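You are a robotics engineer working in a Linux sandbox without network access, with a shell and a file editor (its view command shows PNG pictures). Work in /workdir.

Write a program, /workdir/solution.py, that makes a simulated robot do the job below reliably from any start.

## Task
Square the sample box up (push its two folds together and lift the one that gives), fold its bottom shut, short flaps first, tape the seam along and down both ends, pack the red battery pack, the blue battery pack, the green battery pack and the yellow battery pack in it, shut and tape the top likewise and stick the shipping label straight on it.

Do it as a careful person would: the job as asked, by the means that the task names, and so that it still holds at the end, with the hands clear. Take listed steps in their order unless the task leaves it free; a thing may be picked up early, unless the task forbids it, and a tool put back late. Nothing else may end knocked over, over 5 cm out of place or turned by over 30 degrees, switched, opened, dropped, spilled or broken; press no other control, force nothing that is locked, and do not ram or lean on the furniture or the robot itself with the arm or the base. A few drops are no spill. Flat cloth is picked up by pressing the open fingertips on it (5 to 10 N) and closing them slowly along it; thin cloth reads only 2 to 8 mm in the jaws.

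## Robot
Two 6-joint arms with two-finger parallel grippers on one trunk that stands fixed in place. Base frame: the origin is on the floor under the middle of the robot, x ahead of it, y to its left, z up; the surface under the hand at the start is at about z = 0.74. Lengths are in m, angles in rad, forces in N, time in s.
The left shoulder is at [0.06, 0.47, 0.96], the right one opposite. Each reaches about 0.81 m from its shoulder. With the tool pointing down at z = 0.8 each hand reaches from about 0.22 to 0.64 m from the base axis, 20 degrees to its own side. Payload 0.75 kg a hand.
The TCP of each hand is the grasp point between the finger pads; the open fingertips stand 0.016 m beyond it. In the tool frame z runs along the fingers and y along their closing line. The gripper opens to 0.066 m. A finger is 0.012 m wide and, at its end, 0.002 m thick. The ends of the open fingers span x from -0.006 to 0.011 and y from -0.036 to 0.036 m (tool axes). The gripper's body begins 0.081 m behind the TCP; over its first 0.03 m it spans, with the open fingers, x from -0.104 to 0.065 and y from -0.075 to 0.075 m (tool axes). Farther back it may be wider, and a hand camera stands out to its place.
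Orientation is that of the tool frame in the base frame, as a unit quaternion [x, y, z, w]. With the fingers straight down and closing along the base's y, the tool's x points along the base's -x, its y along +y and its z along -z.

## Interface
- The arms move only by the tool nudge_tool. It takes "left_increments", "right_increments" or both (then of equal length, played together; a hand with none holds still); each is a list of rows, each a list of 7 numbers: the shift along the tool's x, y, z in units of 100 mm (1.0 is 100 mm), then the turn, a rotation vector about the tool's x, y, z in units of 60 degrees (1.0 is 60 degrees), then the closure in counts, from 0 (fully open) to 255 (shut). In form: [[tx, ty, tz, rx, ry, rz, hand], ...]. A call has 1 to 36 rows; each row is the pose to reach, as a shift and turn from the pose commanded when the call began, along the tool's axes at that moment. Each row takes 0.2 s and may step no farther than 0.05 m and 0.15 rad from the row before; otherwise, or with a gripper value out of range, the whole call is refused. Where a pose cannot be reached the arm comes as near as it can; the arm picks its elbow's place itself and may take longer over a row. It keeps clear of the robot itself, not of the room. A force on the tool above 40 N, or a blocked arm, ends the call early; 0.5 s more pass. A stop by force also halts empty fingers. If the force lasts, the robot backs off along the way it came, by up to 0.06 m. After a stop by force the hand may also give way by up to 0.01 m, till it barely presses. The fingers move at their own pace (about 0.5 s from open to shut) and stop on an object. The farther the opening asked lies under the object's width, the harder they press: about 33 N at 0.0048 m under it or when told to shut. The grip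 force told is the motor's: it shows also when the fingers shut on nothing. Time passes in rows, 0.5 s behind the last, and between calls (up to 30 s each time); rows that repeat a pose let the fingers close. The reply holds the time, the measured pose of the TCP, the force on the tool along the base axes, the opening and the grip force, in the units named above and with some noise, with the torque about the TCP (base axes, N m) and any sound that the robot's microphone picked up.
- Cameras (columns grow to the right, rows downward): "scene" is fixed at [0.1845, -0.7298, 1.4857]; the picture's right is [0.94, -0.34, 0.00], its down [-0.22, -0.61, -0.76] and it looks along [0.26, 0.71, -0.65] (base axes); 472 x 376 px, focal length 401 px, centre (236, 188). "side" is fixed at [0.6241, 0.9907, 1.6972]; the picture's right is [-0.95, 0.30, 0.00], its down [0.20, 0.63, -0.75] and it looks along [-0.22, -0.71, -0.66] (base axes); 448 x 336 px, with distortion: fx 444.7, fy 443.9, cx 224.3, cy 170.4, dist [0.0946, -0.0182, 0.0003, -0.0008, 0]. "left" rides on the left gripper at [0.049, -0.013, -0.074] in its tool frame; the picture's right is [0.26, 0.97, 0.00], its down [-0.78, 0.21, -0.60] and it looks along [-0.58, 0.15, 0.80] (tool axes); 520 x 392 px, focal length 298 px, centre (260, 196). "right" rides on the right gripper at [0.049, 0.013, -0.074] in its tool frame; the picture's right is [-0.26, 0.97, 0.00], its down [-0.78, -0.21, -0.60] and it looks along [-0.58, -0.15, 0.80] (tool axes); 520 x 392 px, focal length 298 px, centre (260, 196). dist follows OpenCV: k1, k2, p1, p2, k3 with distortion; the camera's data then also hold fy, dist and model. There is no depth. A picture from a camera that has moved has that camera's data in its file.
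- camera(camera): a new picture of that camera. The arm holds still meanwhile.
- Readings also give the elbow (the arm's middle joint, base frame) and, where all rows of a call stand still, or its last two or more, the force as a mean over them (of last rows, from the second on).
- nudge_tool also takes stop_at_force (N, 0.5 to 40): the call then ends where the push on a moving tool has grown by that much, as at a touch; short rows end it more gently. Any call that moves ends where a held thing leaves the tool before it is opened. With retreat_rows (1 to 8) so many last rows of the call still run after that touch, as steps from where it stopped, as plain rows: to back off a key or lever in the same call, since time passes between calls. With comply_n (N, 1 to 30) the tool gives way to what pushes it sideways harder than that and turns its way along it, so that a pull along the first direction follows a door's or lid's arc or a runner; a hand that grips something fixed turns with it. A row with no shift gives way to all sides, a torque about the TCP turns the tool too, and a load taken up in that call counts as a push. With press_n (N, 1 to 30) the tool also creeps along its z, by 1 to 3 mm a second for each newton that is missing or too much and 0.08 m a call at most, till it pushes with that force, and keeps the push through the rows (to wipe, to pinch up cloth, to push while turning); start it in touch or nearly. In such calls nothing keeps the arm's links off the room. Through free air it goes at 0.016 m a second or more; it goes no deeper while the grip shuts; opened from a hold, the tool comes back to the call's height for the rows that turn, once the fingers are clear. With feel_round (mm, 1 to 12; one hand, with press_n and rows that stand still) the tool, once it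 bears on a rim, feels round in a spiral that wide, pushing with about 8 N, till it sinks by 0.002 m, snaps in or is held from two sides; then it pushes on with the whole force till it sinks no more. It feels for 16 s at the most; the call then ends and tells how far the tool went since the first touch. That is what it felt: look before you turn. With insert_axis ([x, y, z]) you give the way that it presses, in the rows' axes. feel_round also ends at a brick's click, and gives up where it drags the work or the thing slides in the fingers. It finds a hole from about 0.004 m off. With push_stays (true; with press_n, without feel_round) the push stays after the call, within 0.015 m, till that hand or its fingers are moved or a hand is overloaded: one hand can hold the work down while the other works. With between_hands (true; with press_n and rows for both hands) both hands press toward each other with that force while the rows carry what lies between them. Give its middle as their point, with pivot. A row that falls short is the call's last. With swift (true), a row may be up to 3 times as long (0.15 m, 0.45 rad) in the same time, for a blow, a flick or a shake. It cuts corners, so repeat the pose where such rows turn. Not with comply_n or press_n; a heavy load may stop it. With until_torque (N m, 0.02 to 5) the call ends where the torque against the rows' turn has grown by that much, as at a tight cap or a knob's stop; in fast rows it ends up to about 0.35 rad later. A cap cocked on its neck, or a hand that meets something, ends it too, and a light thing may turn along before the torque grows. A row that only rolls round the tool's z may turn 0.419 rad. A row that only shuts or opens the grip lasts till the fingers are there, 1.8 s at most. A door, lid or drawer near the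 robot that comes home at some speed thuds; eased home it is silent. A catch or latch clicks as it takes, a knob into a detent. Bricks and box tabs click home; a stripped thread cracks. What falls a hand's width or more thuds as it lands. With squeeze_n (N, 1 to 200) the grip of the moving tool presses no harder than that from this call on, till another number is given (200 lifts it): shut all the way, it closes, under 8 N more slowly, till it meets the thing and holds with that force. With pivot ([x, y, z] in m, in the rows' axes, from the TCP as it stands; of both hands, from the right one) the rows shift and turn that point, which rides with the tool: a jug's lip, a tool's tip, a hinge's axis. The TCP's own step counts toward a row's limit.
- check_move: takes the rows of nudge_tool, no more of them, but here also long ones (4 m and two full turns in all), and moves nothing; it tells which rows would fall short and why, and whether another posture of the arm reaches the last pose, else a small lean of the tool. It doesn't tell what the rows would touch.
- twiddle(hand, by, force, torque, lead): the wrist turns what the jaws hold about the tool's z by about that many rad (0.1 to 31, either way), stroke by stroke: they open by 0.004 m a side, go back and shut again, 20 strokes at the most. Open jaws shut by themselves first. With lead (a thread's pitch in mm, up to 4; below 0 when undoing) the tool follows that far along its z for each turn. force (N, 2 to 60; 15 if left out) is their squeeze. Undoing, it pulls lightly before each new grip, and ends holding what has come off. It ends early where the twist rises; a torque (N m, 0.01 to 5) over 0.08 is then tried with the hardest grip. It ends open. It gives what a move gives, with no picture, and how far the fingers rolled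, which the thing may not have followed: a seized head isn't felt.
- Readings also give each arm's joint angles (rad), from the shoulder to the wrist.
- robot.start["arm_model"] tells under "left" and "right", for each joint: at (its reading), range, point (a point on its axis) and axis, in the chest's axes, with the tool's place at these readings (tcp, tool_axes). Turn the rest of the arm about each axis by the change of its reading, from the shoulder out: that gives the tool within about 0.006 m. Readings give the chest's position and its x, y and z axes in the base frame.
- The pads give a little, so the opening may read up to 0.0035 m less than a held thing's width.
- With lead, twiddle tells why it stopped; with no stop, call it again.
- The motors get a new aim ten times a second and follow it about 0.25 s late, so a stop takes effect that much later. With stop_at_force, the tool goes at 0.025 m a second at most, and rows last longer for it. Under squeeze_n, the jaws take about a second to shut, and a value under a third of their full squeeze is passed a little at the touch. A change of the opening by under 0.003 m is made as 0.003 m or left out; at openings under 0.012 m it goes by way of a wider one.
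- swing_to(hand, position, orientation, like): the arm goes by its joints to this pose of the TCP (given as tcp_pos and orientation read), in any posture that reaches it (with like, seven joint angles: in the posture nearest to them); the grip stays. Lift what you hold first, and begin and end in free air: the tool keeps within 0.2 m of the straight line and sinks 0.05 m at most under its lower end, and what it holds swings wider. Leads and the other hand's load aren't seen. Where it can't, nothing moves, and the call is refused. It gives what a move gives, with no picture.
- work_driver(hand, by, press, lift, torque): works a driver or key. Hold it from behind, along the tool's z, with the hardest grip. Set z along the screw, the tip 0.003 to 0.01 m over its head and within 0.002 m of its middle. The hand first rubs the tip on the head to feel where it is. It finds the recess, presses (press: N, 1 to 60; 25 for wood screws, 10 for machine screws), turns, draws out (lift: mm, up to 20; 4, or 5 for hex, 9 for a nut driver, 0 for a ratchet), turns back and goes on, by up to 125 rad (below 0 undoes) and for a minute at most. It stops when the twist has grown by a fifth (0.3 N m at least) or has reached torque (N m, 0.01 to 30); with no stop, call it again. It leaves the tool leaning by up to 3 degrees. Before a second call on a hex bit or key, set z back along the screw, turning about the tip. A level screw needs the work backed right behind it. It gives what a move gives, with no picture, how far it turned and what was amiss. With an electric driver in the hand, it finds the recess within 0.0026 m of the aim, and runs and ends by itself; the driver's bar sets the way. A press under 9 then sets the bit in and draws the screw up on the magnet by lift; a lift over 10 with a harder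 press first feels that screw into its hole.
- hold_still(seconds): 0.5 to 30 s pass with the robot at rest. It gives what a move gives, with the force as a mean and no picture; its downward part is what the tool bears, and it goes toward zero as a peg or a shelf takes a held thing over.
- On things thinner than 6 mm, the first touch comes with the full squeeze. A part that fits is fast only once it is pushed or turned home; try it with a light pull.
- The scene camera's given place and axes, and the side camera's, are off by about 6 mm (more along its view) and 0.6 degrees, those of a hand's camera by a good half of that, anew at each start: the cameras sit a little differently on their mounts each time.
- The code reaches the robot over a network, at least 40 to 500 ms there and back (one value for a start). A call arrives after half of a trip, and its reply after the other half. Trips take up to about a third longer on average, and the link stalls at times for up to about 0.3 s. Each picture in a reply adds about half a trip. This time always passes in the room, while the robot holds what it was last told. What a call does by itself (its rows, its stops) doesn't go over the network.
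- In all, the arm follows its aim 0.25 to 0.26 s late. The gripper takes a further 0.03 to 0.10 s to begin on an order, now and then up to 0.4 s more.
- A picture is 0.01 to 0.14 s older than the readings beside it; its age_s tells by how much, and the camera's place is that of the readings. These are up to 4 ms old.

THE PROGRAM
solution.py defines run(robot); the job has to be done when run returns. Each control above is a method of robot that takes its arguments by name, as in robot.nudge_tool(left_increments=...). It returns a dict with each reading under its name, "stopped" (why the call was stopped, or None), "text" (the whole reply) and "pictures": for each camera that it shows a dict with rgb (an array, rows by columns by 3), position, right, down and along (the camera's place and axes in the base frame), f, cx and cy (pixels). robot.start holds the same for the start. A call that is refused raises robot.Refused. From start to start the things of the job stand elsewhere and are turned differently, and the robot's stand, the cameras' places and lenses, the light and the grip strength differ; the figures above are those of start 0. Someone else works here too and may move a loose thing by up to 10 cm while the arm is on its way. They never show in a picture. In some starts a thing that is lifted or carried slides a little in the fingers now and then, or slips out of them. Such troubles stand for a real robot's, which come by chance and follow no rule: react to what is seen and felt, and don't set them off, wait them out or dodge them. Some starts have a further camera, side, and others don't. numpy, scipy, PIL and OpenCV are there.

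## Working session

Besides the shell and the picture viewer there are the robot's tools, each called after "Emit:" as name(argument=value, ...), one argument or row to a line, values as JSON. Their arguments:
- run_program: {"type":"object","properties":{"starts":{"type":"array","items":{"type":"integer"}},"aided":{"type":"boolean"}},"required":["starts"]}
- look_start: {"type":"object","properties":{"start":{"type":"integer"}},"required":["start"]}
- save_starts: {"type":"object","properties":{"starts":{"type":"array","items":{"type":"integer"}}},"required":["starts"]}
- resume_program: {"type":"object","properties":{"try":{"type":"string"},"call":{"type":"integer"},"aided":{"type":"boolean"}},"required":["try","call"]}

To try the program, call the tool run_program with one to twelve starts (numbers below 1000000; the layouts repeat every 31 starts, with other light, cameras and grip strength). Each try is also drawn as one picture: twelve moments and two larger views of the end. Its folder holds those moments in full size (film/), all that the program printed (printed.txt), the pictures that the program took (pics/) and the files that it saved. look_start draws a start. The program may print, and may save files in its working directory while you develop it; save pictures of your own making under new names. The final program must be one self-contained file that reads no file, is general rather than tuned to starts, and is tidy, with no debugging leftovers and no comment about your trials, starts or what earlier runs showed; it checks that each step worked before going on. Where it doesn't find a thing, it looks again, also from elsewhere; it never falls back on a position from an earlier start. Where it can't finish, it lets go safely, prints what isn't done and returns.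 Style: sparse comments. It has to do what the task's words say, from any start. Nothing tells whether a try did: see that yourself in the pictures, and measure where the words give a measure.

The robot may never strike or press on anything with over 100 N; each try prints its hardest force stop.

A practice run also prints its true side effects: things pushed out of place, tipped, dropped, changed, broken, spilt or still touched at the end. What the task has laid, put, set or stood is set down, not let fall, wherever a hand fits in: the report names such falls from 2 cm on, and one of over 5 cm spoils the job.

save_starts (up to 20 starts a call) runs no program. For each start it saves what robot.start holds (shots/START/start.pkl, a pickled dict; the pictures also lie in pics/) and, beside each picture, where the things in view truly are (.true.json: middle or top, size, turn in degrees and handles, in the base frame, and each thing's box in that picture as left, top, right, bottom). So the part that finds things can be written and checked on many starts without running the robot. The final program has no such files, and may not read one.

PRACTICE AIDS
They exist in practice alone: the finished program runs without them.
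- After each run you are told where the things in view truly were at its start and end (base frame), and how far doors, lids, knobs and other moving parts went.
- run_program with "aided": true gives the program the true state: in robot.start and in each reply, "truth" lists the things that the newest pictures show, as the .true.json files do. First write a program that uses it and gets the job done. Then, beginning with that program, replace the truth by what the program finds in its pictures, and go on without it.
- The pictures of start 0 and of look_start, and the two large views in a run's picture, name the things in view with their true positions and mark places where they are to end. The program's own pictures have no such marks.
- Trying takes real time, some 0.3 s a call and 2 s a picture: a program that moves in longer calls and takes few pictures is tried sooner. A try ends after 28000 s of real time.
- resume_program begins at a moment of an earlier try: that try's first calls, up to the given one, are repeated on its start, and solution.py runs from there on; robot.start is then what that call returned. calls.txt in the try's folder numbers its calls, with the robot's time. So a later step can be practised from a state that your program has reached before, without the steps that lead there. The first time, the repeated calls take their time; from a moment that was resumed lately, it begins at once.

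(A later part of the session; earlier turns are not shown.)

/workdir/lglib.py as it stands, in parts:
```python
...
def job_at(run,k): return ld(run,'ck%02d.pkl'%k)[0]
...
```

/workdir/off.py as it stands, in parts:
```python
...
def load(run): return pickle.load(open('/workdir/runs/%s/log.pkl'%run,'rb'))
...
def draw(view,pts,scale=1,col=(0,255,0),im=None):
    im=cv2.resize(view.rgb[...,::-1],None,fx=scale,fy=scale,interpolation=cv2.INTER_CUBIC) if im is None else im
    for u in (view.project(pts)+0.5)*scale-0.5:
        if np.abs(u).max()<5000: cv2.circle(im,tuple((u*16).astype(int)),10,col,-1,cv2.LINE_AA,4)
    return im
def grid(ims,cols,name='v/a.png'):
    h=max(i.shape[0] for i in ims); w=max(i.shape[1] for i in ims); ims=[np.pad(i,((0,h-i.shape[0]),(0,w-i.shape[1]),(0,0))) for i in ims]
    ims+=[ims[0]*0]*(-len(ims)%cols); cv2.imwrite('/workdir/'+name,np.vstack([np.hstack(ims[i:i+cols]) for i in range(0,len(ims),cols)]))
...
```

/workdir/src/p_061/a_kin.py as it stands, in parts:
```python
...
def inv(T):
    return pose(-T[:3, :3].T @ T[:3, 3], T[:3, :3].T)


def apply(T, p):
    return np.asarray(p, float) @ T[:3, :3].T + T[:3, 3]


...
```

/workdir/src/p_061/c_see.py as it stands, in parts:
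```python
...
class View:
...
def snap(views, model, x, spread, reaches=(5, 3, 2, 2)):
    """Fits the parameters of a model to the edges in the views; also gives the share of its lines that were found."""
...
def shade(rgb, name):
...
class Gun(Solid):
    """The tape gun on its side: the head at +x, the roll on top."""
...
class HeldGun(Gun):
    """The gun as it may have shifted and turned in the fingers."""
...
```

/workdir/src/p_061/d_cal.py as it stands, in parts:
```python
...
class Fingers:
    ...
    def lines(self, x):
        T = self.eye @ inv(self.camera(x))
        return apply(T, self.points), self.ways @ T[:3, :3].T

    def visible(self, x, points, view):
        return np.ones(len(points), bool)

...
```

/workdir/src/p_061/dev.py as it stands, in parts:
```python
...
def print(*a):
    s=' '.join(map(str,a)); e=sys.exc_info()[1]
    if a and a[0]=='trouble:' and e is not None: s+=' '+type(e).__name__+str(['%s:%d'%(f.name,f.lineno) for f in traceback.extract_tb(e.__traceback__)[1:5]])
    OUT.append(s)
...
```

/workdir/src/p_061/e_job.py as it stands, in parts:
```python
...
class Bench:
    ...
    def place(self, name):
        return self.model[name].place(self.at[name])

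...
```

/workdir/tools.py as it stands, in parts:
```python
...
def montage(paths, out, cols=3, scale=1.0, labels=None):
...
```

View /workdir/v/a.png

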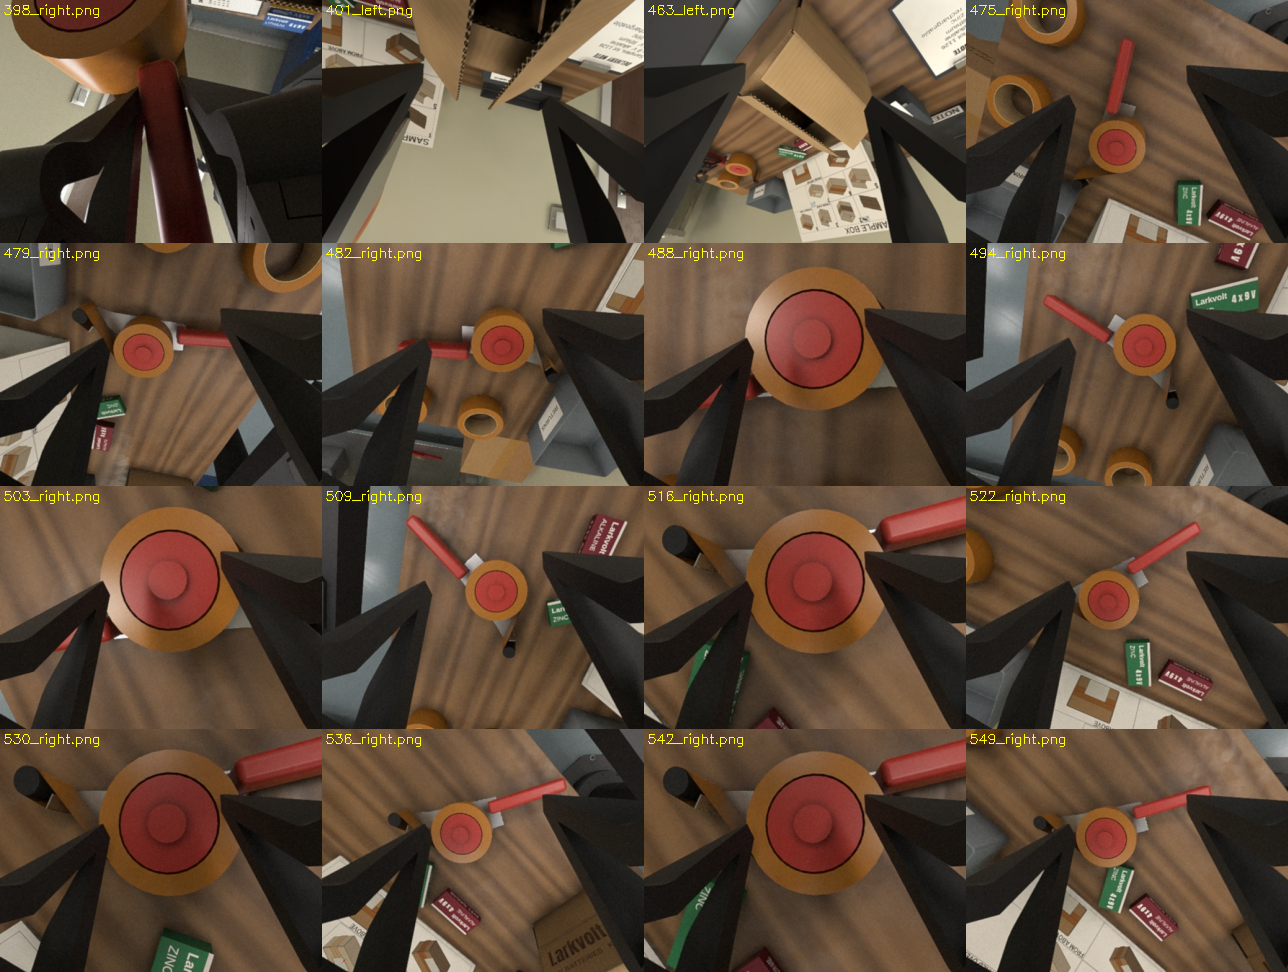

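```bash
cd /workdir; cat dry.py | cut -c1-220; cat lglib.py | cut -c1-200; ls runs/061_start124/pics | grep png | tr '\n' ' ' | cut -c400-1000
```

```text
exec(open('off.py').read()); exec(open('lay.py').read().split("if __name__")[0])
import traceback,faulthandler
class Bot:
    Refused=KeyError
    def __init__(s): s.start=pickle.load(open('shots/0/start.pkl','rb'))
def play(self,tracks,grips=None,pushes=None,**o):
    f=sys._getframe(1); where=[]
    while f and f.f_code.co_name not in ('<module>','attempt','dry'): where.append('%s:%d'%(f.f_code.co_name,f.f_lineno)); f=f.f_back
    for h,tr in tracks.items():
        tr=np.array(tr); j=np.abs(np.diff(np.vstack([self.goal[h],tr]),axis=0)).max()
        self.goal[h]=self.q[h]=self.sent[h]=tr[-1]; self.grip[h]=(grips or {}).get(h,self.grip[h])
        self.width[h]=max(0.066*(1-self.grip[h]/255),0.0504 if any(w.startswith("carry") for w in where) else 0.022 if h=="right" and any(w.startswith("lay_strip") for w in where) else 0)
        if pushes: self.push[h]=pushes[h][-1]
        if j>0.45: NOTE.append((where[::-1][:2],h,'jump %.2f'%j))
        if self.arm[h].margin(tr)<0.03: NOTE.append((where[::-1][:2],h,'margin %.2f'%self.arm[h].margin(tr)))
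    for h,tr in tracks.items():
        c,r=self.arm[h].balls(np.array(tr),self.width[h],False)
        for name,bl in self.blocks.items():
            d=min([(outside(b,c)-r).min() for b in bl],default=1)
            if d<-0.002 and name!='box' and not(name=='gun' and 'gun' in ' '.join(where)): NOTE.append(([" ".join(where[::-1][1:3])],h,"%s %.3f"%(name,d)))
        c,r=self.arm[h].balls(np.array(tr),self.width[h]); o,s=self.arm[OTHER[h]].balls(np.array(tracks.get(OTHER[h],[self.goal[OTHER[h]]])),self.width[OTHER[h]])
        d=(np.linalg.norm(c[:,:,None]-o[:,None],axis=-1)-r[:,None]-s).min()
        if d<0.003: NOTE.append((where[::-1][:2],h,'other arm %.3f'%d))
    self.rows+=len(tr)+3
Rig.wait=lambda *a:None; Rig.play=play; Rig.shoot=lambda s,h:(None,s.goal[h]); Rig.rows=0
def find(self,name,*g,hands=HANDS):
    m,x=(g or [(self.model[name],self.at[name])])[0]; self.note(name,m,x); self.watch(m,np.array(x,float),hands,0); return 0
def taped(s,h,e,way):
    c=s.rim()[0]+e*HALF_LENGTH; s.rig.look(h,c,way,0.24); C=s.rig.aim(h)@s.rig.arm[h].eye; d=C[:3,3]-c
    if unit(d)@e<0.4 or os.environ.get('V'): print('   taped',h,'facing %.2f far %.2f'%(unit(d)@e,np.linalg.norm(d)),s.rig.goal[h].round(2))
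    return True
_route=Rig.route
def route(s,h,q):
    w=_route(s,h,q)
    if len(s.arm[h].cargo) and (len(w) in (2,3) or os.environ.get("V")): print('   route',sys._getframe(2).f_code.co_name,[s.arm[h].tool(v)[:3,3].round(2) for v in [s.goal[h]]+w],'own %.3f'%min(s.arm[h].own_room(np.linsp
    return w
Rig.route=route
Bench.find=find; Bench.unmoved=lambda *a:True; Job.taped=taped; Job.in_box=lambda s,n:np.linalg.norm((s.at(n)-s.at("box"))[:2])<0.03 and (s.packed.append(n) or s.rig.blocks.update({n:[]}) or True); Job.measure_gun=lambda
def survey(self):
    T=layout(S); g=lambda n:[t for t in T if t['name']==n]
    fs=sorted(glob.glob('runs/*_start*/survey.pkl')); fs=[f for f in fs if int(f.split('start')[1].split('/')[0])%31==S and os.path.exists(f.replace('survey','ck01'))]
    if fs:
        b=U(open(fs[-1].replace('survey','ck01'),'rb')).load()[0].bench; self.bare=b.bare
        for n in b.at: self.note(n,b.model[n],b.at[n])
    else:
        t=(g('sample box') or [dict(centre=[0.42,-0.25],yaw=-90)])[0]; a=rad(t['yaw']); c=np.array(t['centre'][:2])+0.075*np.array([np.cos(a),np.sin(a)])
        self.note('box',FlatCarton(),np.r_[c,a,FlatCarton.REST]); self.note('gun',Gun(),[0.44,min(-0.45,c[1]-0.29),rad(S%7*6-18),0])
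        t=g('shipping label')[0]; self.note('label',Label(),[*t['centre'][:2],rad(t['yaw']+90),0]); ly=t['centre'][1]
        for n,t in zip(np.random.default_rng(S).permutation(PACKS),g('battery pack')): self.note(str(n),Pack(str(n)),[*t['centre'][:2],rad(t['yaw']),0])
        cb=(g('clipboard') or [dict(centre=[0.5,ly+0.27])])[0]['centre']; G=ground_map(TABLE,0.005)
        bare=(G[...,0]>cb[0]-0.28)&(G[...,1]<cb[1]+0.1)&(outside((flat(cb[0],cb[1],0),(0.115,0.08,1)),G)>0)&(G[...,0]<0.66)
        self.bare=cv2.distanceTransform(bare.astype(np.uint8),cv2.DIST_L2,5)*0.005
    self.rig.floor=0.79
    for h in HANDS: self.rig.park(h)
class U(pickle.Unpickler):
    def persistent_load(self,name): return globals()[name]
Bench.survey=survey
_tb=Job.tip_box
def tb(s,m,st,*a):
    _tb(s,m,st,*a); d=s.at("box")[1]-st[1]
    if abs(d)>0.01: print("   tip",m.stance,int(m.other_end>0),"dy %.2f"%d)
Job.tip_box=tb
for S in map(int,sys.argv[1:]):
    faulthandler.dump_traceback_later(150,exit=True); job=Job(Bot()); t0=time.time(); print('#### layout',S)
    for k,(text,action,*args) in enumerate(job.steps()):
        NOTE=[]; t1=time.time()
        try: action(*args); err=None
        except Exception as e: err=traceback.format_exc(limit=-3) if not isinstance(e,Trouble) else str(e)+' '+str([(f.name,f.lineno) for f in traceback.extract_tb(e.__traceback__)[1:4]])
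        N={}
        for w,h,s in NOTE: N.setdefault((w[0],h,s.split()[0]),s)
        if N or err or time.time()-t1>25: print(k,text,'%.0fs'%(time.time()-t1),[(a[0],a[1][0],b) for a,b in N.items()],err or '')
        if k==3: print('  packs',[(n[0],*job.at(n)[:2].round(2).tolist(),round(np.degrees(job.at(n)[2])),int(job.bench.model[n].height/0.02)) for n in PACKS])
        if err: break
    print('  %.0f s cpu, %.0f s robot, box'%(time.time()-t0,job.rig.rows*0.2),job.at('box').round(3))
if os.environ.get('X'): exec(os.environ['X'])
exec(open('off.py').read())
class U(pickle.Unpickler):
    def persistent_load(self,name): return globals()[name]
def ld(run,f='log.pkl'): return U(open('/workdir/runs/%s/%s'%(run,f),'rb')).load()
def job_at(run,k): return ld(run,'ck%02d.pkl'%k)[0]
def unpack(p):
    png,f,mid,place,free=p; rgb=cv2.imdecode(png,1); v=View(dict(rgb=rgb,f=f,cx=mid[0]+.5,cy=mid[1]+.5),place); v.free=np.unpackbits(free)[:rgb.shape[0]*rgb.shape[1]].reshape(rgb.shape[:2]).astype(np.
def show(run,a,b,hands=HANDS,pt=TIP):
    L,F=ld(run); rig=(job_at(run,int(sorted(glob.glob('runs/%s/ck*'%run))[-1][-6:-4])) if glob.glob('runs/%s/ck*'%run) else job_at(os.environ['CK'],9)).rig
    for e in L:
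        if a<=e['n']<=b and e['call']!='camera':
            rig.take(e['reply']); s='%d %s'%(e['n'],','.join(w for w in e['where'][:2]))
            for h in hands:
                if h+'_increments' in e['args']:
                    A=rig.arm[h].tool(e['goal'][h]); N=rig.now(h); p=apply(N,pt)
                    s+=' | %s at %s miss %s rot %s push %s F %s w %.1f'%(h[0],(p*1000).round().astype(int),((p-apply(A,pt))*1000).round().astype(int),np.degrees(rotvec(N[:3,:3]@A[:3,:3].T)).round().as
            if '|' in s: print(s.replace('  ',' ').replace('  ',' ').replace('[ ','['),e['reply']['stopped'] or '',' '.join('%s %.0f'%(t['name'][11:],t['now']) for t in e['reply'].get('truth') or [] i
WATCH=['sample box right wall']
def overlay(f,xs,scale=1.5,model=None):
    ims=[]
    for p in f['views'][-1][:4]:
        v=unpack(p); im=None; m=model or f['guesses'][f['k'] if isinstance(f['k'],int) else 0][0]
        for x,c in zip(xs,((0,255,0),(255,0,255),(0,255,255))):
            P,_=m.lines(x); im=draw(v,P[m.visible(x,P,v)],scale,c,im)
        ims.append(im)
    return ims
def getf(run,n): return [f for f in ld(run)[1] if f['n']==n][-1]
def tru(f): return np.where(np.isnan(f['true']),f['x'],f['true'])
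png 128_left.png 131_left.png 135_left.png 142_left.png 158_left.png 161_left.png 165_left.png 168_right.png 178_right.png 186_left.png 189_right.png 194_left.png 218_left.png 221_right.png 226_left.png 239_left.png 242_right.png 247_left.png 259_left.png 262_right.png 278_left.png 281_right.png 286_left.png 294_left.png 297_right.png 302_right.png 311_right.png 323_right.png 326_left.png 383_left.png 387_right.png 391_left.png 394_right.png 397_right.png 401_left.png 413_left.png 417_right.png 421_left.png 434_left.png 438_right.png 443_left.png 451_left.png 454_right.png 457_left.png 460_righ
```

View /workdir/runs/061_start130/film/07_790s.png

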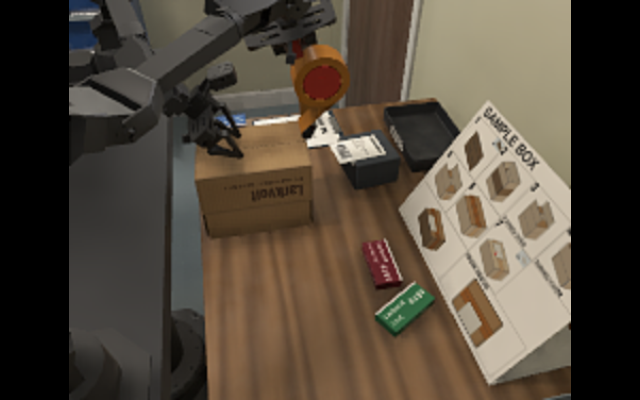

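```bash
cd /workdir; cat > t61.py <<'E'
exec(open('off.py').read())
import json,tools
ims=[];labs=[]
for s in (124,125,126,127,128,129,130,132,133,134):
    d='runs/061_start%d/pics/'%s
    for f in sorted(glob.glob(d+'*_right.json'),key=lambda f:int(f.split('/')[-1].split('_')[0])):
        im=cv2.imread(f.replace('json','png')); r=shade(im[...,::-1],'red')
        if r[150:390,180:330].mean()>0.25 and (im[200:390,:120].mean()<200):
            j=json.load(open(f))
            if j['along'][2]>-0.85: ims.append(im); labs.append('%d %s'%(s,f.split('/')[-1][:4]))
print(labs)
tools.montage(ims,'v/a.png',5,0.5,labs)
E
python3 t61.py
```

```text
['124 323_', '124 691_', '125 435_', '125 768_', '127 447_', '127 803_', '128 568_', '128 903_', '129 381_', '129 812_', '130 398_', '132 356_', '132 712_', '133 344_', '133 741_', '134 535_', '134 957_', '134 1064', '134 1158']
```

View /workdir/v/a.png

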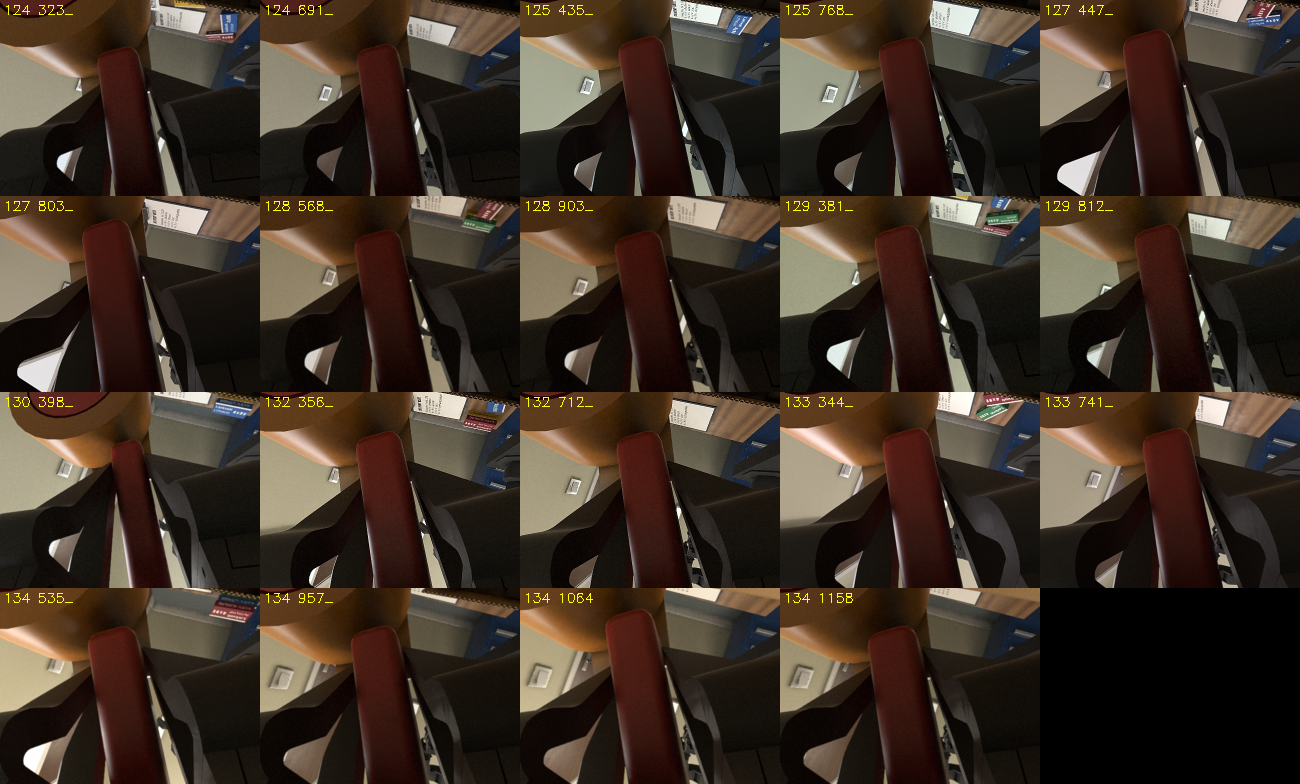

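```bash
cd /workdir; sed -n 1,200p p/c_see.py
```

```text
# ---------------------------------------------------------------- pictures

def sample(image, uv):
    shape = uv.shape[:-1]
    uv = uv.reshape(-1, 2).astype(np.float32)
    grid = np.pad(uv, ((0, -len(uv) % 512 or 512), (0, 0))).reshape(-1, 512, 2)
    values = cv2.remap(image, grid, None, cv2.INTER_LINEAR, borderValue=0)
    return values.reshape(-1, *image.shape[2:])[:len(uv)].reshape(shape + image.shape[2:])


def strokes(lines, spacing=0.005):
    """Points along straight lines, and their directions."""
    points, ways = [], []
    for a, b in np.asarray(lines, float):
        n = max(2, int(np.linalg.norm(b - a) / spacing))
        points.append(a + np.outer((np.arange(n) + 0.5) / n, b - a))
        ways.append(np.tile(unit(b - a), (n, 1)))
    return np.vstack(points), np.vstack(ways)


class View:
    def __init__(self, picture, place):
        self.picture, self.rgb = picture, np.asarray(picture['rgb'], np.uint8)
        self.f, self.middle = picture['f'], np.array([picture['cx'], picture['cy']]) - 0.5
        self.place = place
        self.free = np.ones(self.rgb.shape[:2], np.float32)
        self.free[[0, -1]] = self.free[:, [0, -1]] = 0
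        self.reliefs = {}
        tone = np.log(cv2.GaussianBlur(self.rgb.astype(np.float32), (0, 0), 0.7) + 12)
        self.tone = tone - 0.45 * tone.mean(2, keepdims=True)

    def project(self, points):
        p = apply(inv(self.place), points)
        return p[..., :2] / np.maximum(p[..., 2:], 0.01) * self.f + self.middle

    def rays(self, uv):
        return unit(np.c_[(uv - self.middle) / self.f, np.ones(len(uv))]) @ self.place[:3, :3].T

    def ground(self, uv, height):
        rays = self.rays(uv)
        return self.place[:3, 3] + rays * ((height - self.place[2, 3]) / np.minimum(rays[:, 2], -1e-3))[:, None]

    def shows(self, points):
        return sample(self.free, self.project(points)) > 0.99

    def relief(self, blur):
        """Edge strength for six directions of the edge's normal."""
        if blur not in self.reliefs:
            dx, dy = (cv2.Sobel(self.tone, -1, *k) / 4 for k in ((1, 0), (0, 1)))
            self.reliefs[blur] = []
            for a in np.arange(6) * np.pi / 6:
                across, along = (np.linalg.norm(dx * np.cos(b) + dy * np.sin(b), axis=2) for b in (a, a + np.pi / 2))
                layer = (np.clip((across - along - 0.02) / 0.1, 0, 1) * self.free * 255).astype(np.uint8)
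                self.reliefs[blur].append(cv2.GaussianBlur(cv2.dilate(layer, np.ones((blur, blur))), (0, 0), blur / 2))
        return self.reliefs[blur]

    def support(self, model, x, offsets, blur):
        """How well the edges in the picture bear the model out, for each of several shifts."""
        points, ways = model.lines(x)
        k = np.flatnonzero(model.visible(x, points, self))
        normal = self.normals(points[k], ways[k])[1]
        bins = np.round(np.arctan2(normal[:, 1], normal[:, 0]) * 6 / np.pi).astype(int) % 6
        score = np.zeros(len(offsets))
        for b in set(bins):
            uv = self.project(points[k][bins == b] + offsets[:, None])
            score += (sample(self.relief(blur)[b], uv) / 255 - 0.25 * sample(self.free, uv)).sum(1)
        return score

    def normals(self, points, ways):
        uv = self.project(points)
        along = unit(self.project(points + 1e-3 * ways) - uv + 1e-9)
        return uv, along[..., ::-1] * [-1, 1]

    def edges(self, points, ways, reach):
        """For points on lines: the nearest strong edge across the line, the line's normal and the edge's weight."""
        uv, normal = self.normals(points, ways)
        s = np.arange(-reach - 1.5, reach + 1.6, 0.5)
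        across = uv[:, None] + normal[:, None] * s[:, None]
        profile = sum(sample(self.tone, across + k * normal[:, None, ::-1] * [1, -1]) for k in (-1.5, 0, 1.5)) / 3
        slope = np.linalg.norm(profile[:, 4:] - profile[:, :-4], axis=-1)
        slope[sample(self.free, across).min(1) < 0.99] = 0
        left, here, right, s = slope[:, :-2], slope[:, 1:-1], slope[:, 2:], s[3:-3]
        merit = np.sqrt(here) * np.exp(-0.5 * (s / reach) ** 2) * (here > left) * (here >= right)
        k = np.arange(len(uv)), merit.argmax(1)
        fine = 0.25 * (right[k] - left[k]) / np.maximum(2 * here[k] - left[k] - right[k], 1e-6)
        weight = np.clip((here[k] - 0.03) / 0.09, 0, 1) * (merit[k] > 0)
        return uv + normal * (s[k[1]] + np.clip(fine, -0.5, 0.5))[:, None], normal, weight


def snap(views, model, x, spread, reaches=(5, 3, 2, 2)):
    """Fits the parameters of a model to the edges in the views; also gives the share of its lines that were found."""
    guess = x = np.array(x, float)
    for reach in reaches:
        points, ways = model.lines(x)
        found = []
        for view in views:
            k = np.flatnonzero(model.visible(x, points, view) & view.shows(points))
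            if len(k):
                found.append((view, k, *view.edges(points[k], ways[k], reach)))
        if sum(len(e[1]) for e in found) < 12:
            return x, 0.0

        def misses(x):
            points = model.lines(x)[0]
            return np.concatenate([((v.project(points[k]) - uv) * n).sum(1) for v, k, uv, n, _ in found])

        weight = np.concatenate([e[4] for e in found])
        for _ in range(4):
            e = misses(x)
            J = np.column_stack([(misses(x + d) - e) / 0.01 for d in np.diag(spread) * 0.01])
            w = weight / (1 + (e / (0.3 * reach)) ** 2) / reach
            x = x - spread * np.linalg.solve(J.T * w @ J + np.eye(len(x)), J.T * w @ e + (x - guess) / spread)
    return x, float(np.mean(weight * (np.abs(misses(x)) < 1)))


def search(views, model, x, span, twist):
    """Fits a model whose place on the table is known only roughly."""
    x = np.array(x, float)
    step = 0.004 if span < 0.05 else 0.008
    offsets = np.array(list(product(*[np.arange(-span, span + 1e-6, step)] * 2, [0])))
    turns = np.arange(-twist, twist + 1e-6, step * 8)
    score = np.array([sum(v.support(model, x + np.eye(len(x))[2] * a, offsets, 3 if span < 0.05 else 6) for v in views)
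                      for a in turns])
    fits = []
    for _ in range(3):
        i, j = np.unravel_index(score.argmax(), score.shape)
        fits.append(snap(views, model, x + np.r_[offsets[j, :2], turns[i], np.zeros(len(x) - 3)], model.spread,
                         (7, 5, 3, 2, 2)))
        score[np.ix_(np.abs(turns - turns[i]) < 0.07, np.linalg.norm(offsets - offsets[j], axis=1) < 0.009)] = -1e9
    return max(fits, key=lambda fit: fit[1])


def ground_map(height, step, low=(0.15, -0.85), high=(0.8, 0.6)):
    x, y = np.meshgrid(np.arange(low[0], high[0], step), np.arange(low[1], high[1], step), indexing='ij')
    return np.stack([x, y, np.full_like(x, height)], -1)


def shade(rgb, name):
    r, g, b = np.moveaxis(np.log(cv2.GaussianBlur(rgb.astype(np.float32), (0, 0), 0.8) + 6), -1, 0)
    rg, gb = r - g, g - b
    brown = (rg > 0.12) & (rg < 0.5) & (gb > 0.12) & (gb < 0.66) & (r > 3.7)
    if name == 'card':
        return brown * np.clip((r - np.median(r[brown]) if brown.any() else 0) * 1.5 + 0.5, 0, 1)
    return {'red': (rg > 0.58) & (gb < 0.3), 'blue': (rg < -0.22) & (gb < -0.24), 'green': (rg < -0.22) & (gb > 0.15),
            'yellow': (gb > 0.85) & (rg < 0.42) & (gb > 2.6 * rg), 'brown': brown,
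            'white': (np.abs(rg - 0.03) < 0.12) & (np.abs(gb - 0.06) < 0.14) & (g > 4.95)}[name]


def shaded(views, name, points):
    """Whether the points have the shade, wherever the views show them."""
    return np.concatenate([[]] + [sample(shade(v.rgb, name).astype(np.float32), v.project(points))[v.shows(points)] for v in views])


def top_view(views, name, height, step):
    """How much of a shade the views show at each place of a level plane, and whether any of them shows it."""
    grid = ground_map(height, step)
    total, count = np.zeros((2, *grid.shape[:2]), np.float32)
    for view in views:
        uv = view.project(grid)
        rays = grid - view.place[:3, 3]
        weight = sample(view.free, uv) * (unit(rays)[..., 2] ** 4 * (rays[..., 2] < 0))
        total += weight * sample(shade(view.rgb, name).astype(np.float32), uv)
        count += weight
    return grid, total / np.maximum(count, 1e-6), count > 0.02


def spots(views, model, x, span, step=0.003):
    """The two places near x where the model's shape shows best in its shade."""
    grid, field, seen = top_view(views, model.shade, TABLE + model.height, step)
    field = np.where(seen, field, 0.3 if model.shade == 'card' else 0).astype(np.float32)
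    n = int(model.radius / step) + 6
    local = np.stack(np.meshgrid(*[np.arange(-n, n + 1) * step] * 2, indexing='ij'), -1)
    turns, scores, found = x[2] + np.arange(-model.twist, model.twist, 0.07), [], []
    for a in turns:
        inside = model.shape(local @ turn(Z, a)[:2, :2]).astype(np.float32)
        ring = cv2.dilate(inside, np.ones((9, 9))) - inside
        scores.append(cv2.filter2D(field, -1, inside / inside.sum() - ring / ring.sum(), borderType=cv2.BORDER_CONSTANT))
    score = np.where(np.linalg.norm(grid[..., :2] - x[:2], axis=-1) < span, np.max(scores, 0), -1)
    for _ in range(2):
        k = np.unravel_index(score.argmax(), score.shape)
        found.append(np.r_[grid[k][:2], turns[np.argmax([layer[k] for layer in scores])], x[3:]])
        score[np.linalg.norm(grid - grid[k], axis=-1) < 0.04] = -1
    return found


# ---------------------------------------------------------------- things

def hidden(points, eye, blocks):
    behind = np.zeros(len(points), bool)
    for T, half in blocks:
        p = apply(inv(T), points)
        d = apply(inv(T), eye) - p + 1e-9
        t = (np.multiply.outer([[-1], [1]], np.maximum(np.asarray(half) - 2e-4, 0)) - p) / d
        behind |= t.min(0).max(1).clip(1e-4) < t.max(0).min(1).clip(None, 1)
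    return behind


class Solid:
```

```bash
cd /workdir; sed -n 200,360p p/c_see.py; cat off.py | cut -c1-200
```

```text
class Solid:
    """A thing made of blocks, outlined by their silhouettes. Parameters: x, y, yaw and an error of height."""
    spread = np.array([0.01, 0.01, 0.1, 0.001])
    shade, enough, play, stray, rims = None, 0.5, 0.006, 0.14, {}

    @classmethod
    def rim(cls, half):
        key = tuple(half)
        if key not in cls.rims:
            rows = []
            for k, s, t in product(range(3), (1, -1), (1, -1)):
                way, a, b = np.roll(np.eye(3), -k, 0) * [[1], [s], [t]]
                if half[k] > 0.004:
                    points, ways = strokes([[(a + b - way) * half, (a + b + way) * half]], 0.007)
                    rows.append(np.stack([points, ways, ways * 0 + a, ways * 0 + b]))
            cls.rims[key] = np.concatenate(rows, 1)
        return cls.rims[key]

    @staticmethod
    def placed(T, edges):
        """Edges are given by points, their directions and the normals of the two faces that meet there."""
        return edges @ T[:3, :3].T + np.outer([1, 0, 0, 0], T[:3, 3])[:, None]

    def outline(self, x):
        return np.concatenate([self.placed(T, self.rim(half)) for T, half in self.blocks(x)], 1)

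    def lines(self, x):
        return self.outline(x)[:2]

    def visible(self, x, points, view):
        eye = view.place[:3, 3]
        facing = (self.outline(x)[2:] * (eye - points)).sum(-1) > 0
        return (facing[0] != facing[1]) & ~hidden(points, eye, self.blocks(x))

    def bulk(self, x):
        return self.blocks(x)

    def likeness(self, views, x):
        """Whether the top of the first block shows enough of the shade."""
        if self.shade in (None, 'card'):
            return 1.0
        T, half = self.blocks(x)[0]
        shown = shaded(views, self.shade, apply(T, (dots((0.9, 0.9), 0.25) + Z) * half))
        return min(1.0, shown.sum() / max(len(shown), 20) / 0.45)

    def refine(self, views, x):
        x, share = search(views, self, x, 0.012, 0.065)
        return x, share * self.likeness(views, x)

    def fit(self, views, x, span):
        """The parameters, and a score up to 1."""
        if span < 0.02:
            return self.refine(views, x)
        guesses = spots(views, self, x, span) if self.shade else [search(views, self, x, 0.12, min(4 * span, 1))[0]]
        return max((self.refine(views, guess) for guess in guesses), key=lambda fit: fit[1])


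class Slab(Solid):
    """A level block of one shade whose top is at the given height."""
    twist = np.pi / 2

    def __init__(self, shade, size, height):
        self.shade, self.half, self.height = shade, np.array(size) / 2, height
        self.radius = np.linalg.norm(self.half)

    def shape(self, p):
        return (np.abs(p) < self.half[:2]).all(-1)

    def place(self, x):
        return flat(*x[:3], TABLE + self.height - self.half[2] + x[3])

    def blocks(self, x):
        return [(self.place(x), self.half)]


class Pack(Slab):
    THICK = 0.02

    def __init__(self, colour, height=THICK):
        super().__init__(colour, (0.108, 0.051, self.THICK), height)


class PackOnEdge(Slab):
    def __init__(self, colour):
        super().__init__(colour, (0.108, Pack.THICK, 0.051), 0.051)


class Label(Slab):
    """The label on its feeder, with its near end overhanging."""
    twist, play = rad(50), 0.014

    def __init__(self, height=0.075):
        super().__init__('white', (0.114, 0.076, 0.0005), height)

    def bulk(self, x):
        return self.blocks(x) + [(flat(*x[:3]) @ pose([0.026, 0, 0.0375]), (0.059, 0.06, 0.0375))]


class Carton(Solid):
    """The box on its side, on its end or upright. Further parameters: the skew, and the angles of the flaps at one
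    end, inward from straight: the long ones at +y and -y, the short ones at +x and -x."""
    LONG, WIDE, BOARD, FLAP = 0.11, 0.075, 0.0036, 0.075
    RIM, LOW_RIM = 0.0455, 0.0418
    spread = np.array([0.01, 0.01, 0.1, 0.001, 0.03, 0.1, 0.1, 0.1, 0.1])
    enough = 0.3

    def __init__(self, stance, other_end=0):
        self.stance, self.other_end = stance, rad(other_end)

    def place(self, x):
        height, R = {'side': (self.BOARD + self.WIDE * np.cos(x[4]), turn(X, np.pi / 2)),
                     'end': (self.BOARD + self.LONG, turn(Y, -np.pi / 2)),
                     'upright': (self.RIM + (self.BOARD / 2 if self.other_end else self.FLAP), None)}[self.stance]
        return flat(*x[:3], TABLE + x[3] + height) @ pose([0, 0, 0], R)

    def blocks(self, x):
        B, out, t = self.place(x), [], self.BOARD / 2
        side = np.array([np.sin(x[4]), np.cos(x[4]), 0])
        across = np.cross(side, Z)
        walls = [(k * side * self.WIDE, k * Y, self.LONG, self.RIM) for k in (1, -1)]
        walls += [(k * X * self.LONG, k * across, self.WIDE, self.LOW_RIM) for k in (1, -1)]
        for (middle, normal, half, rim), angle in zip(walls, np.minimum(x[5:], rad(93))):
            W = B @ pose(middle + normal * t, frame(Z, normal))
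            out.append((W, (half, t, rim)))
            for end, a in ((1, angle), (-1, self.other_end)):
                hinge = W @ pose(end * rim * Z, turn(X, end * a))
                out.append((hinge @ pose(end * Z * self.FLAP / 2), (half - 0.002, t, self.FLAP / 2)))
        return out

    def bulk(self, x):
        return self.blocks(x) + [(self.place(x), (self.LONG, self.WIDE * np.cos(x[4]), 0.02))]

    def refine(self, views, x):
        x = super().refine(views, x)[0]
        for k in range(4, 9):
            trials = x + np.outer(np.arange(-12, 13) * (0.025 if k == 4 else 0.07), np.eye(9)[k])
            x = max(trials, key=lambda t: sum(v.support(self, t, np.zeros((1, 3)), 3)[0] for v in views)
                    - 5 * abs(t[k] - x[k]))
        return snap(views, self, x, self.spread)


class StiffCarton(Carton):
    """The box with its skew and its flaps taken as known."""
    spread = np.r_[Solid.spread, [0.002] * 5]
    refine = Solid.refine


class FlatCarton(StiffCarton):
    shade, height, radius, twist = 'card', 0.011, 0.23, rad(60)
    REST = 0, rad(88), 0, 0, 0, 0

    def __init__(self):
        super().__init__('side')

    def shape(self, p):
        return (np.abs(p) < [0.185, 0.12]).all(-1)

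    def bulk(self, x):
        return [(flat(*x[:3], TABLE + 0.006), (0.187, 0.121, 0.006))]


import pickle,sys,glob,time,os
for f in sorted(glob.glob('/workdir/p/[a-h]_*.py')): exec(compile(open(f).read(),f,'exec'))
np.set_printoptions(suppress=True,linewidth=200,precision=4)
def load(run): return pickle.load(open('/workdir/runs/%s/log.pkl'%run,'rb'))
def campose(p):
    u,_,vt=np.linalg.svd(np.column_stack([p['right'],p['down'],p['along']])); return pose(p['position'],u@vt)
def tcp(r,h): return pose(r[h+'_tcp_pos'],Rot.from_quat(r[h+'_orientation']).as_matrix())
def draw(view,pts,scale=1,col=(0,255,0),im=None):
    im=cv2.resize(view.rgb[...,::-1],None,fx=scale,fy=scale,interpolation=cv2.INTER_CUBIC) if im is None else im
    for u in (view.project(pts)+0.5)*scale-0.5:
        if np.abs(u).max()<5000: cv2.circle(im,tuple((u*16).astype(int)),10,col,-1,cv2.LINE_AA,4)
    return im
def grid(ims,cols,name='v/a.png'):
    h=max(i.shape[0] for i in ims); w=max(i.shape[1] for i in ims); ims=[np.pad(i,((0,h-i.shape[0]),(0,w-i.shape[1]),(0,0))) for i in ims]
    ims+=[ims[0]*0]*(-len(ims)%cols); cv2.imwrite('/workdir/'+name,np.vstack([np.hstack(ims[i:i+cols]) for i in range(0,len(ims),cols)]))
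def survey(run):
    st,L=load(run); arms={h:Arm(h) for h in HANDS}
    for h in HANDS: arms[h].eye=inv(tcp(st,h))@campose(st['pictures'][h])
    shots=[(e['args']['camera'],e['q'][e['args']['camera']],View(e['reply']['pictures'][e['args']['camera']],None)) for e in L if e['call']=='camera' and e['args']['camera'] in HANDS][:22]
    Q=[arms[h].nearest(arms[h].ik(campose(e['reply']['pictures'][h])@inv(arms[h].eye)),e['q'][h]) for e in L if e['call']=='camera' for h in [e['args']['camera']] if h in HANDS][:22]
    if os.environ.get('V'): print([np.abs(np.degrees(a-s[1])).max().round(2) for a,s in zip(Q,shots)],[e['reply']['pictures'][e['args']['camera']]['age_s'] for e in L if e['call']=='camera'][:8],L[4][
    shots=[(h,q,v) for (h,_,v),q in zip(shots,Q)]
    T={}
    for e in L:
        if e['call']=='camera':
            for t in e['reply'].get('truth') or []: T[(t['name'],*np.round(t.get('centre',t.get('top')),2)[:2])]=t
    return arms,shots,list(T.values())
class StandingGun(Gun): pass
class LeaningGun(Gun): pass
```

```bash
cd /workdir; cat > t61.py <<'E'
exec(open('lglib.py').read())
import json
eye=job_at('054_start17',9).rig.arm['right'].eye
def view(s,n):
    f='runs/061_start%d/pics/%d_right'%(s,n); j=json.load(open(f+'.json')); j['rgb']=cv2.imread(f+'.png')[...,::-1].copy(); return View(j,eye)
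ims=[]
for s,n in ((124,323),(130,398),(134,1064),(127,803),(133,741),(134,957)):
    v=view(s,n); m=HeldGun(HeldGun.GRIPPED)
    x,sh=snap([v],m,np.zeros(6),m.spread,(25,15,8,5,3)); t=time.time()
    fits=[snap([v],m,np.array([a,0,b,0,c,0]),m.spread,(15,8,5,3,3)) for a,b,c in product((-0.012,0,0.012),(-0.012,0,0.012),(-0.3,-0.15,0,0.15,0.3))]
    fits.sort(key=lambda f:-f[1])
    F=lambda x,sh:'%s %s %.2f roller %s'%((x[:3]*1000).round(1),np.degrees(x[3:]).round(1),sh,((apply(inv(m.expected)@m.place(x),Gun.ROLLER)-Gun.ROLLER)*1000).round())
    print(s,n,F(x,sh),'%.1fs'%(time.time()-t)); [print('     ',F(*f)) for f in fits[:3]]
    im=None
    for xx,c in ((x,(0,255,0)),(fits[0][0],(255,0,255))):
        P,_=m.lines(xx); im=draw(v,P[m.visible(xx,P,v)],1.2,c,im)
    ims.append(im)
grid(ims[:4],2)
E
python3 t61.py
```

```text
124 323 [-2.9 -0.4 -6.5] [ 0.3  4.3 -0.1] 0.78 roller [ -3.  -1. -20.] 1.9s
      [-3.9 -0.2 -7.3] [-0.1  2.2 -0.3] 0.78 roller [ -4.  -1. -14.]
      [-2.1 -0.1 -8.5] [-0.3  4.6  0. ] 0.67 roller [ -2.  -0. -23.]
      [-1.7 -0.2 -8.5] [-0.2  6.2  0. ] 0.59 roller [ -2.  -0. -28.]
130 398 [-2.5 -0.8 -4.2] [-0.   3.  -0.1] 0.29 roller [ -2.  -1. -14.] 1.8s
      [-12.3  -0.2  -0.8] [0.3 2.  0.1] 0.41 roller [-12.  -0.  -7.]
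      [-13.   -0.3  13.3] [-0.1  1.3  0.3] 0.41 roller [-13.   1.   9.]
      [ 9.7 -0.3 10.1] [  0.  -10.5   0.3] 0.41 roller [ 5.  1. 43.]
134 1064 [ 4.9 -0.6  3.3] [-0.   2.4  0.3] 0.68 roller [ 5.  0. -4.] 1.8s
      [ 4.1 -0.6  3.4] [-0.2  0.9  0.2] 0.72 roller [4. 0. 1.]
      [ 5.8 -0.4  2.6] [-0.2  2.9  0.6] 0.66 roller [ 6.  1. -7.]
      [ 2.7 -0.6  3.6] [-0.3 -2.1 -0. ] 0.63 roller [ 2. -1. 11.]
127 803 [ 2.  -0.5  6.7] [-0.4  3.9  0.3] 0.71 roller [ 3.  0. -6.] 1.8s
      [ 1.6 -0.3  6.4] [-0.1  1.1  0.6] 0.72 roller [2. 2. 3.]
      [ 1.  -0.8  8.2] [0.2 3.3 0.1] 0.67 roller [ 1. -1. -3.]
      [ 2.6 -0.6  5.8] [-0.3  5.7  0.2] 0.60 roller [  3.   0. -12.]
133 741 [ 0.4 -1.3 -8.4] [0.4 2.6 0.9] 0.20 roller [  1.   2. -17.] 1.8s
      [  5.2  -0.8 -16.6] [0.4 8.1 0.7] 0.25 roller [  5.   2. -43.]
      [ 0.7  0.  -1.3] [-0.1  8.9 -0.4] 0.24 roller [ -0.  -1. -30.]
      [ -7.5  -0.7 -15. ] [0.3 5.  0.3] 0.23 roller [ -7.   0. -31.]
134 957 [-2.  -0.6  0.3] [-0.1  7.3  0.3] 0.53 roller [ -2.   0. -23.] 1.8s
      [-2.  -0.6  0.3] [0.  8.  0.3] 0.55 roller [ -2.   0. -25.]
      [-2.  -0.6  0.3] [-0.2  7.2  0.3] 0.50 roller [ -2.   1. -23.]
      [10.1 -0.8 -1.4] [-0.1 20.3  0.5] 0.48 roller [  3.   1. -66.]
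```

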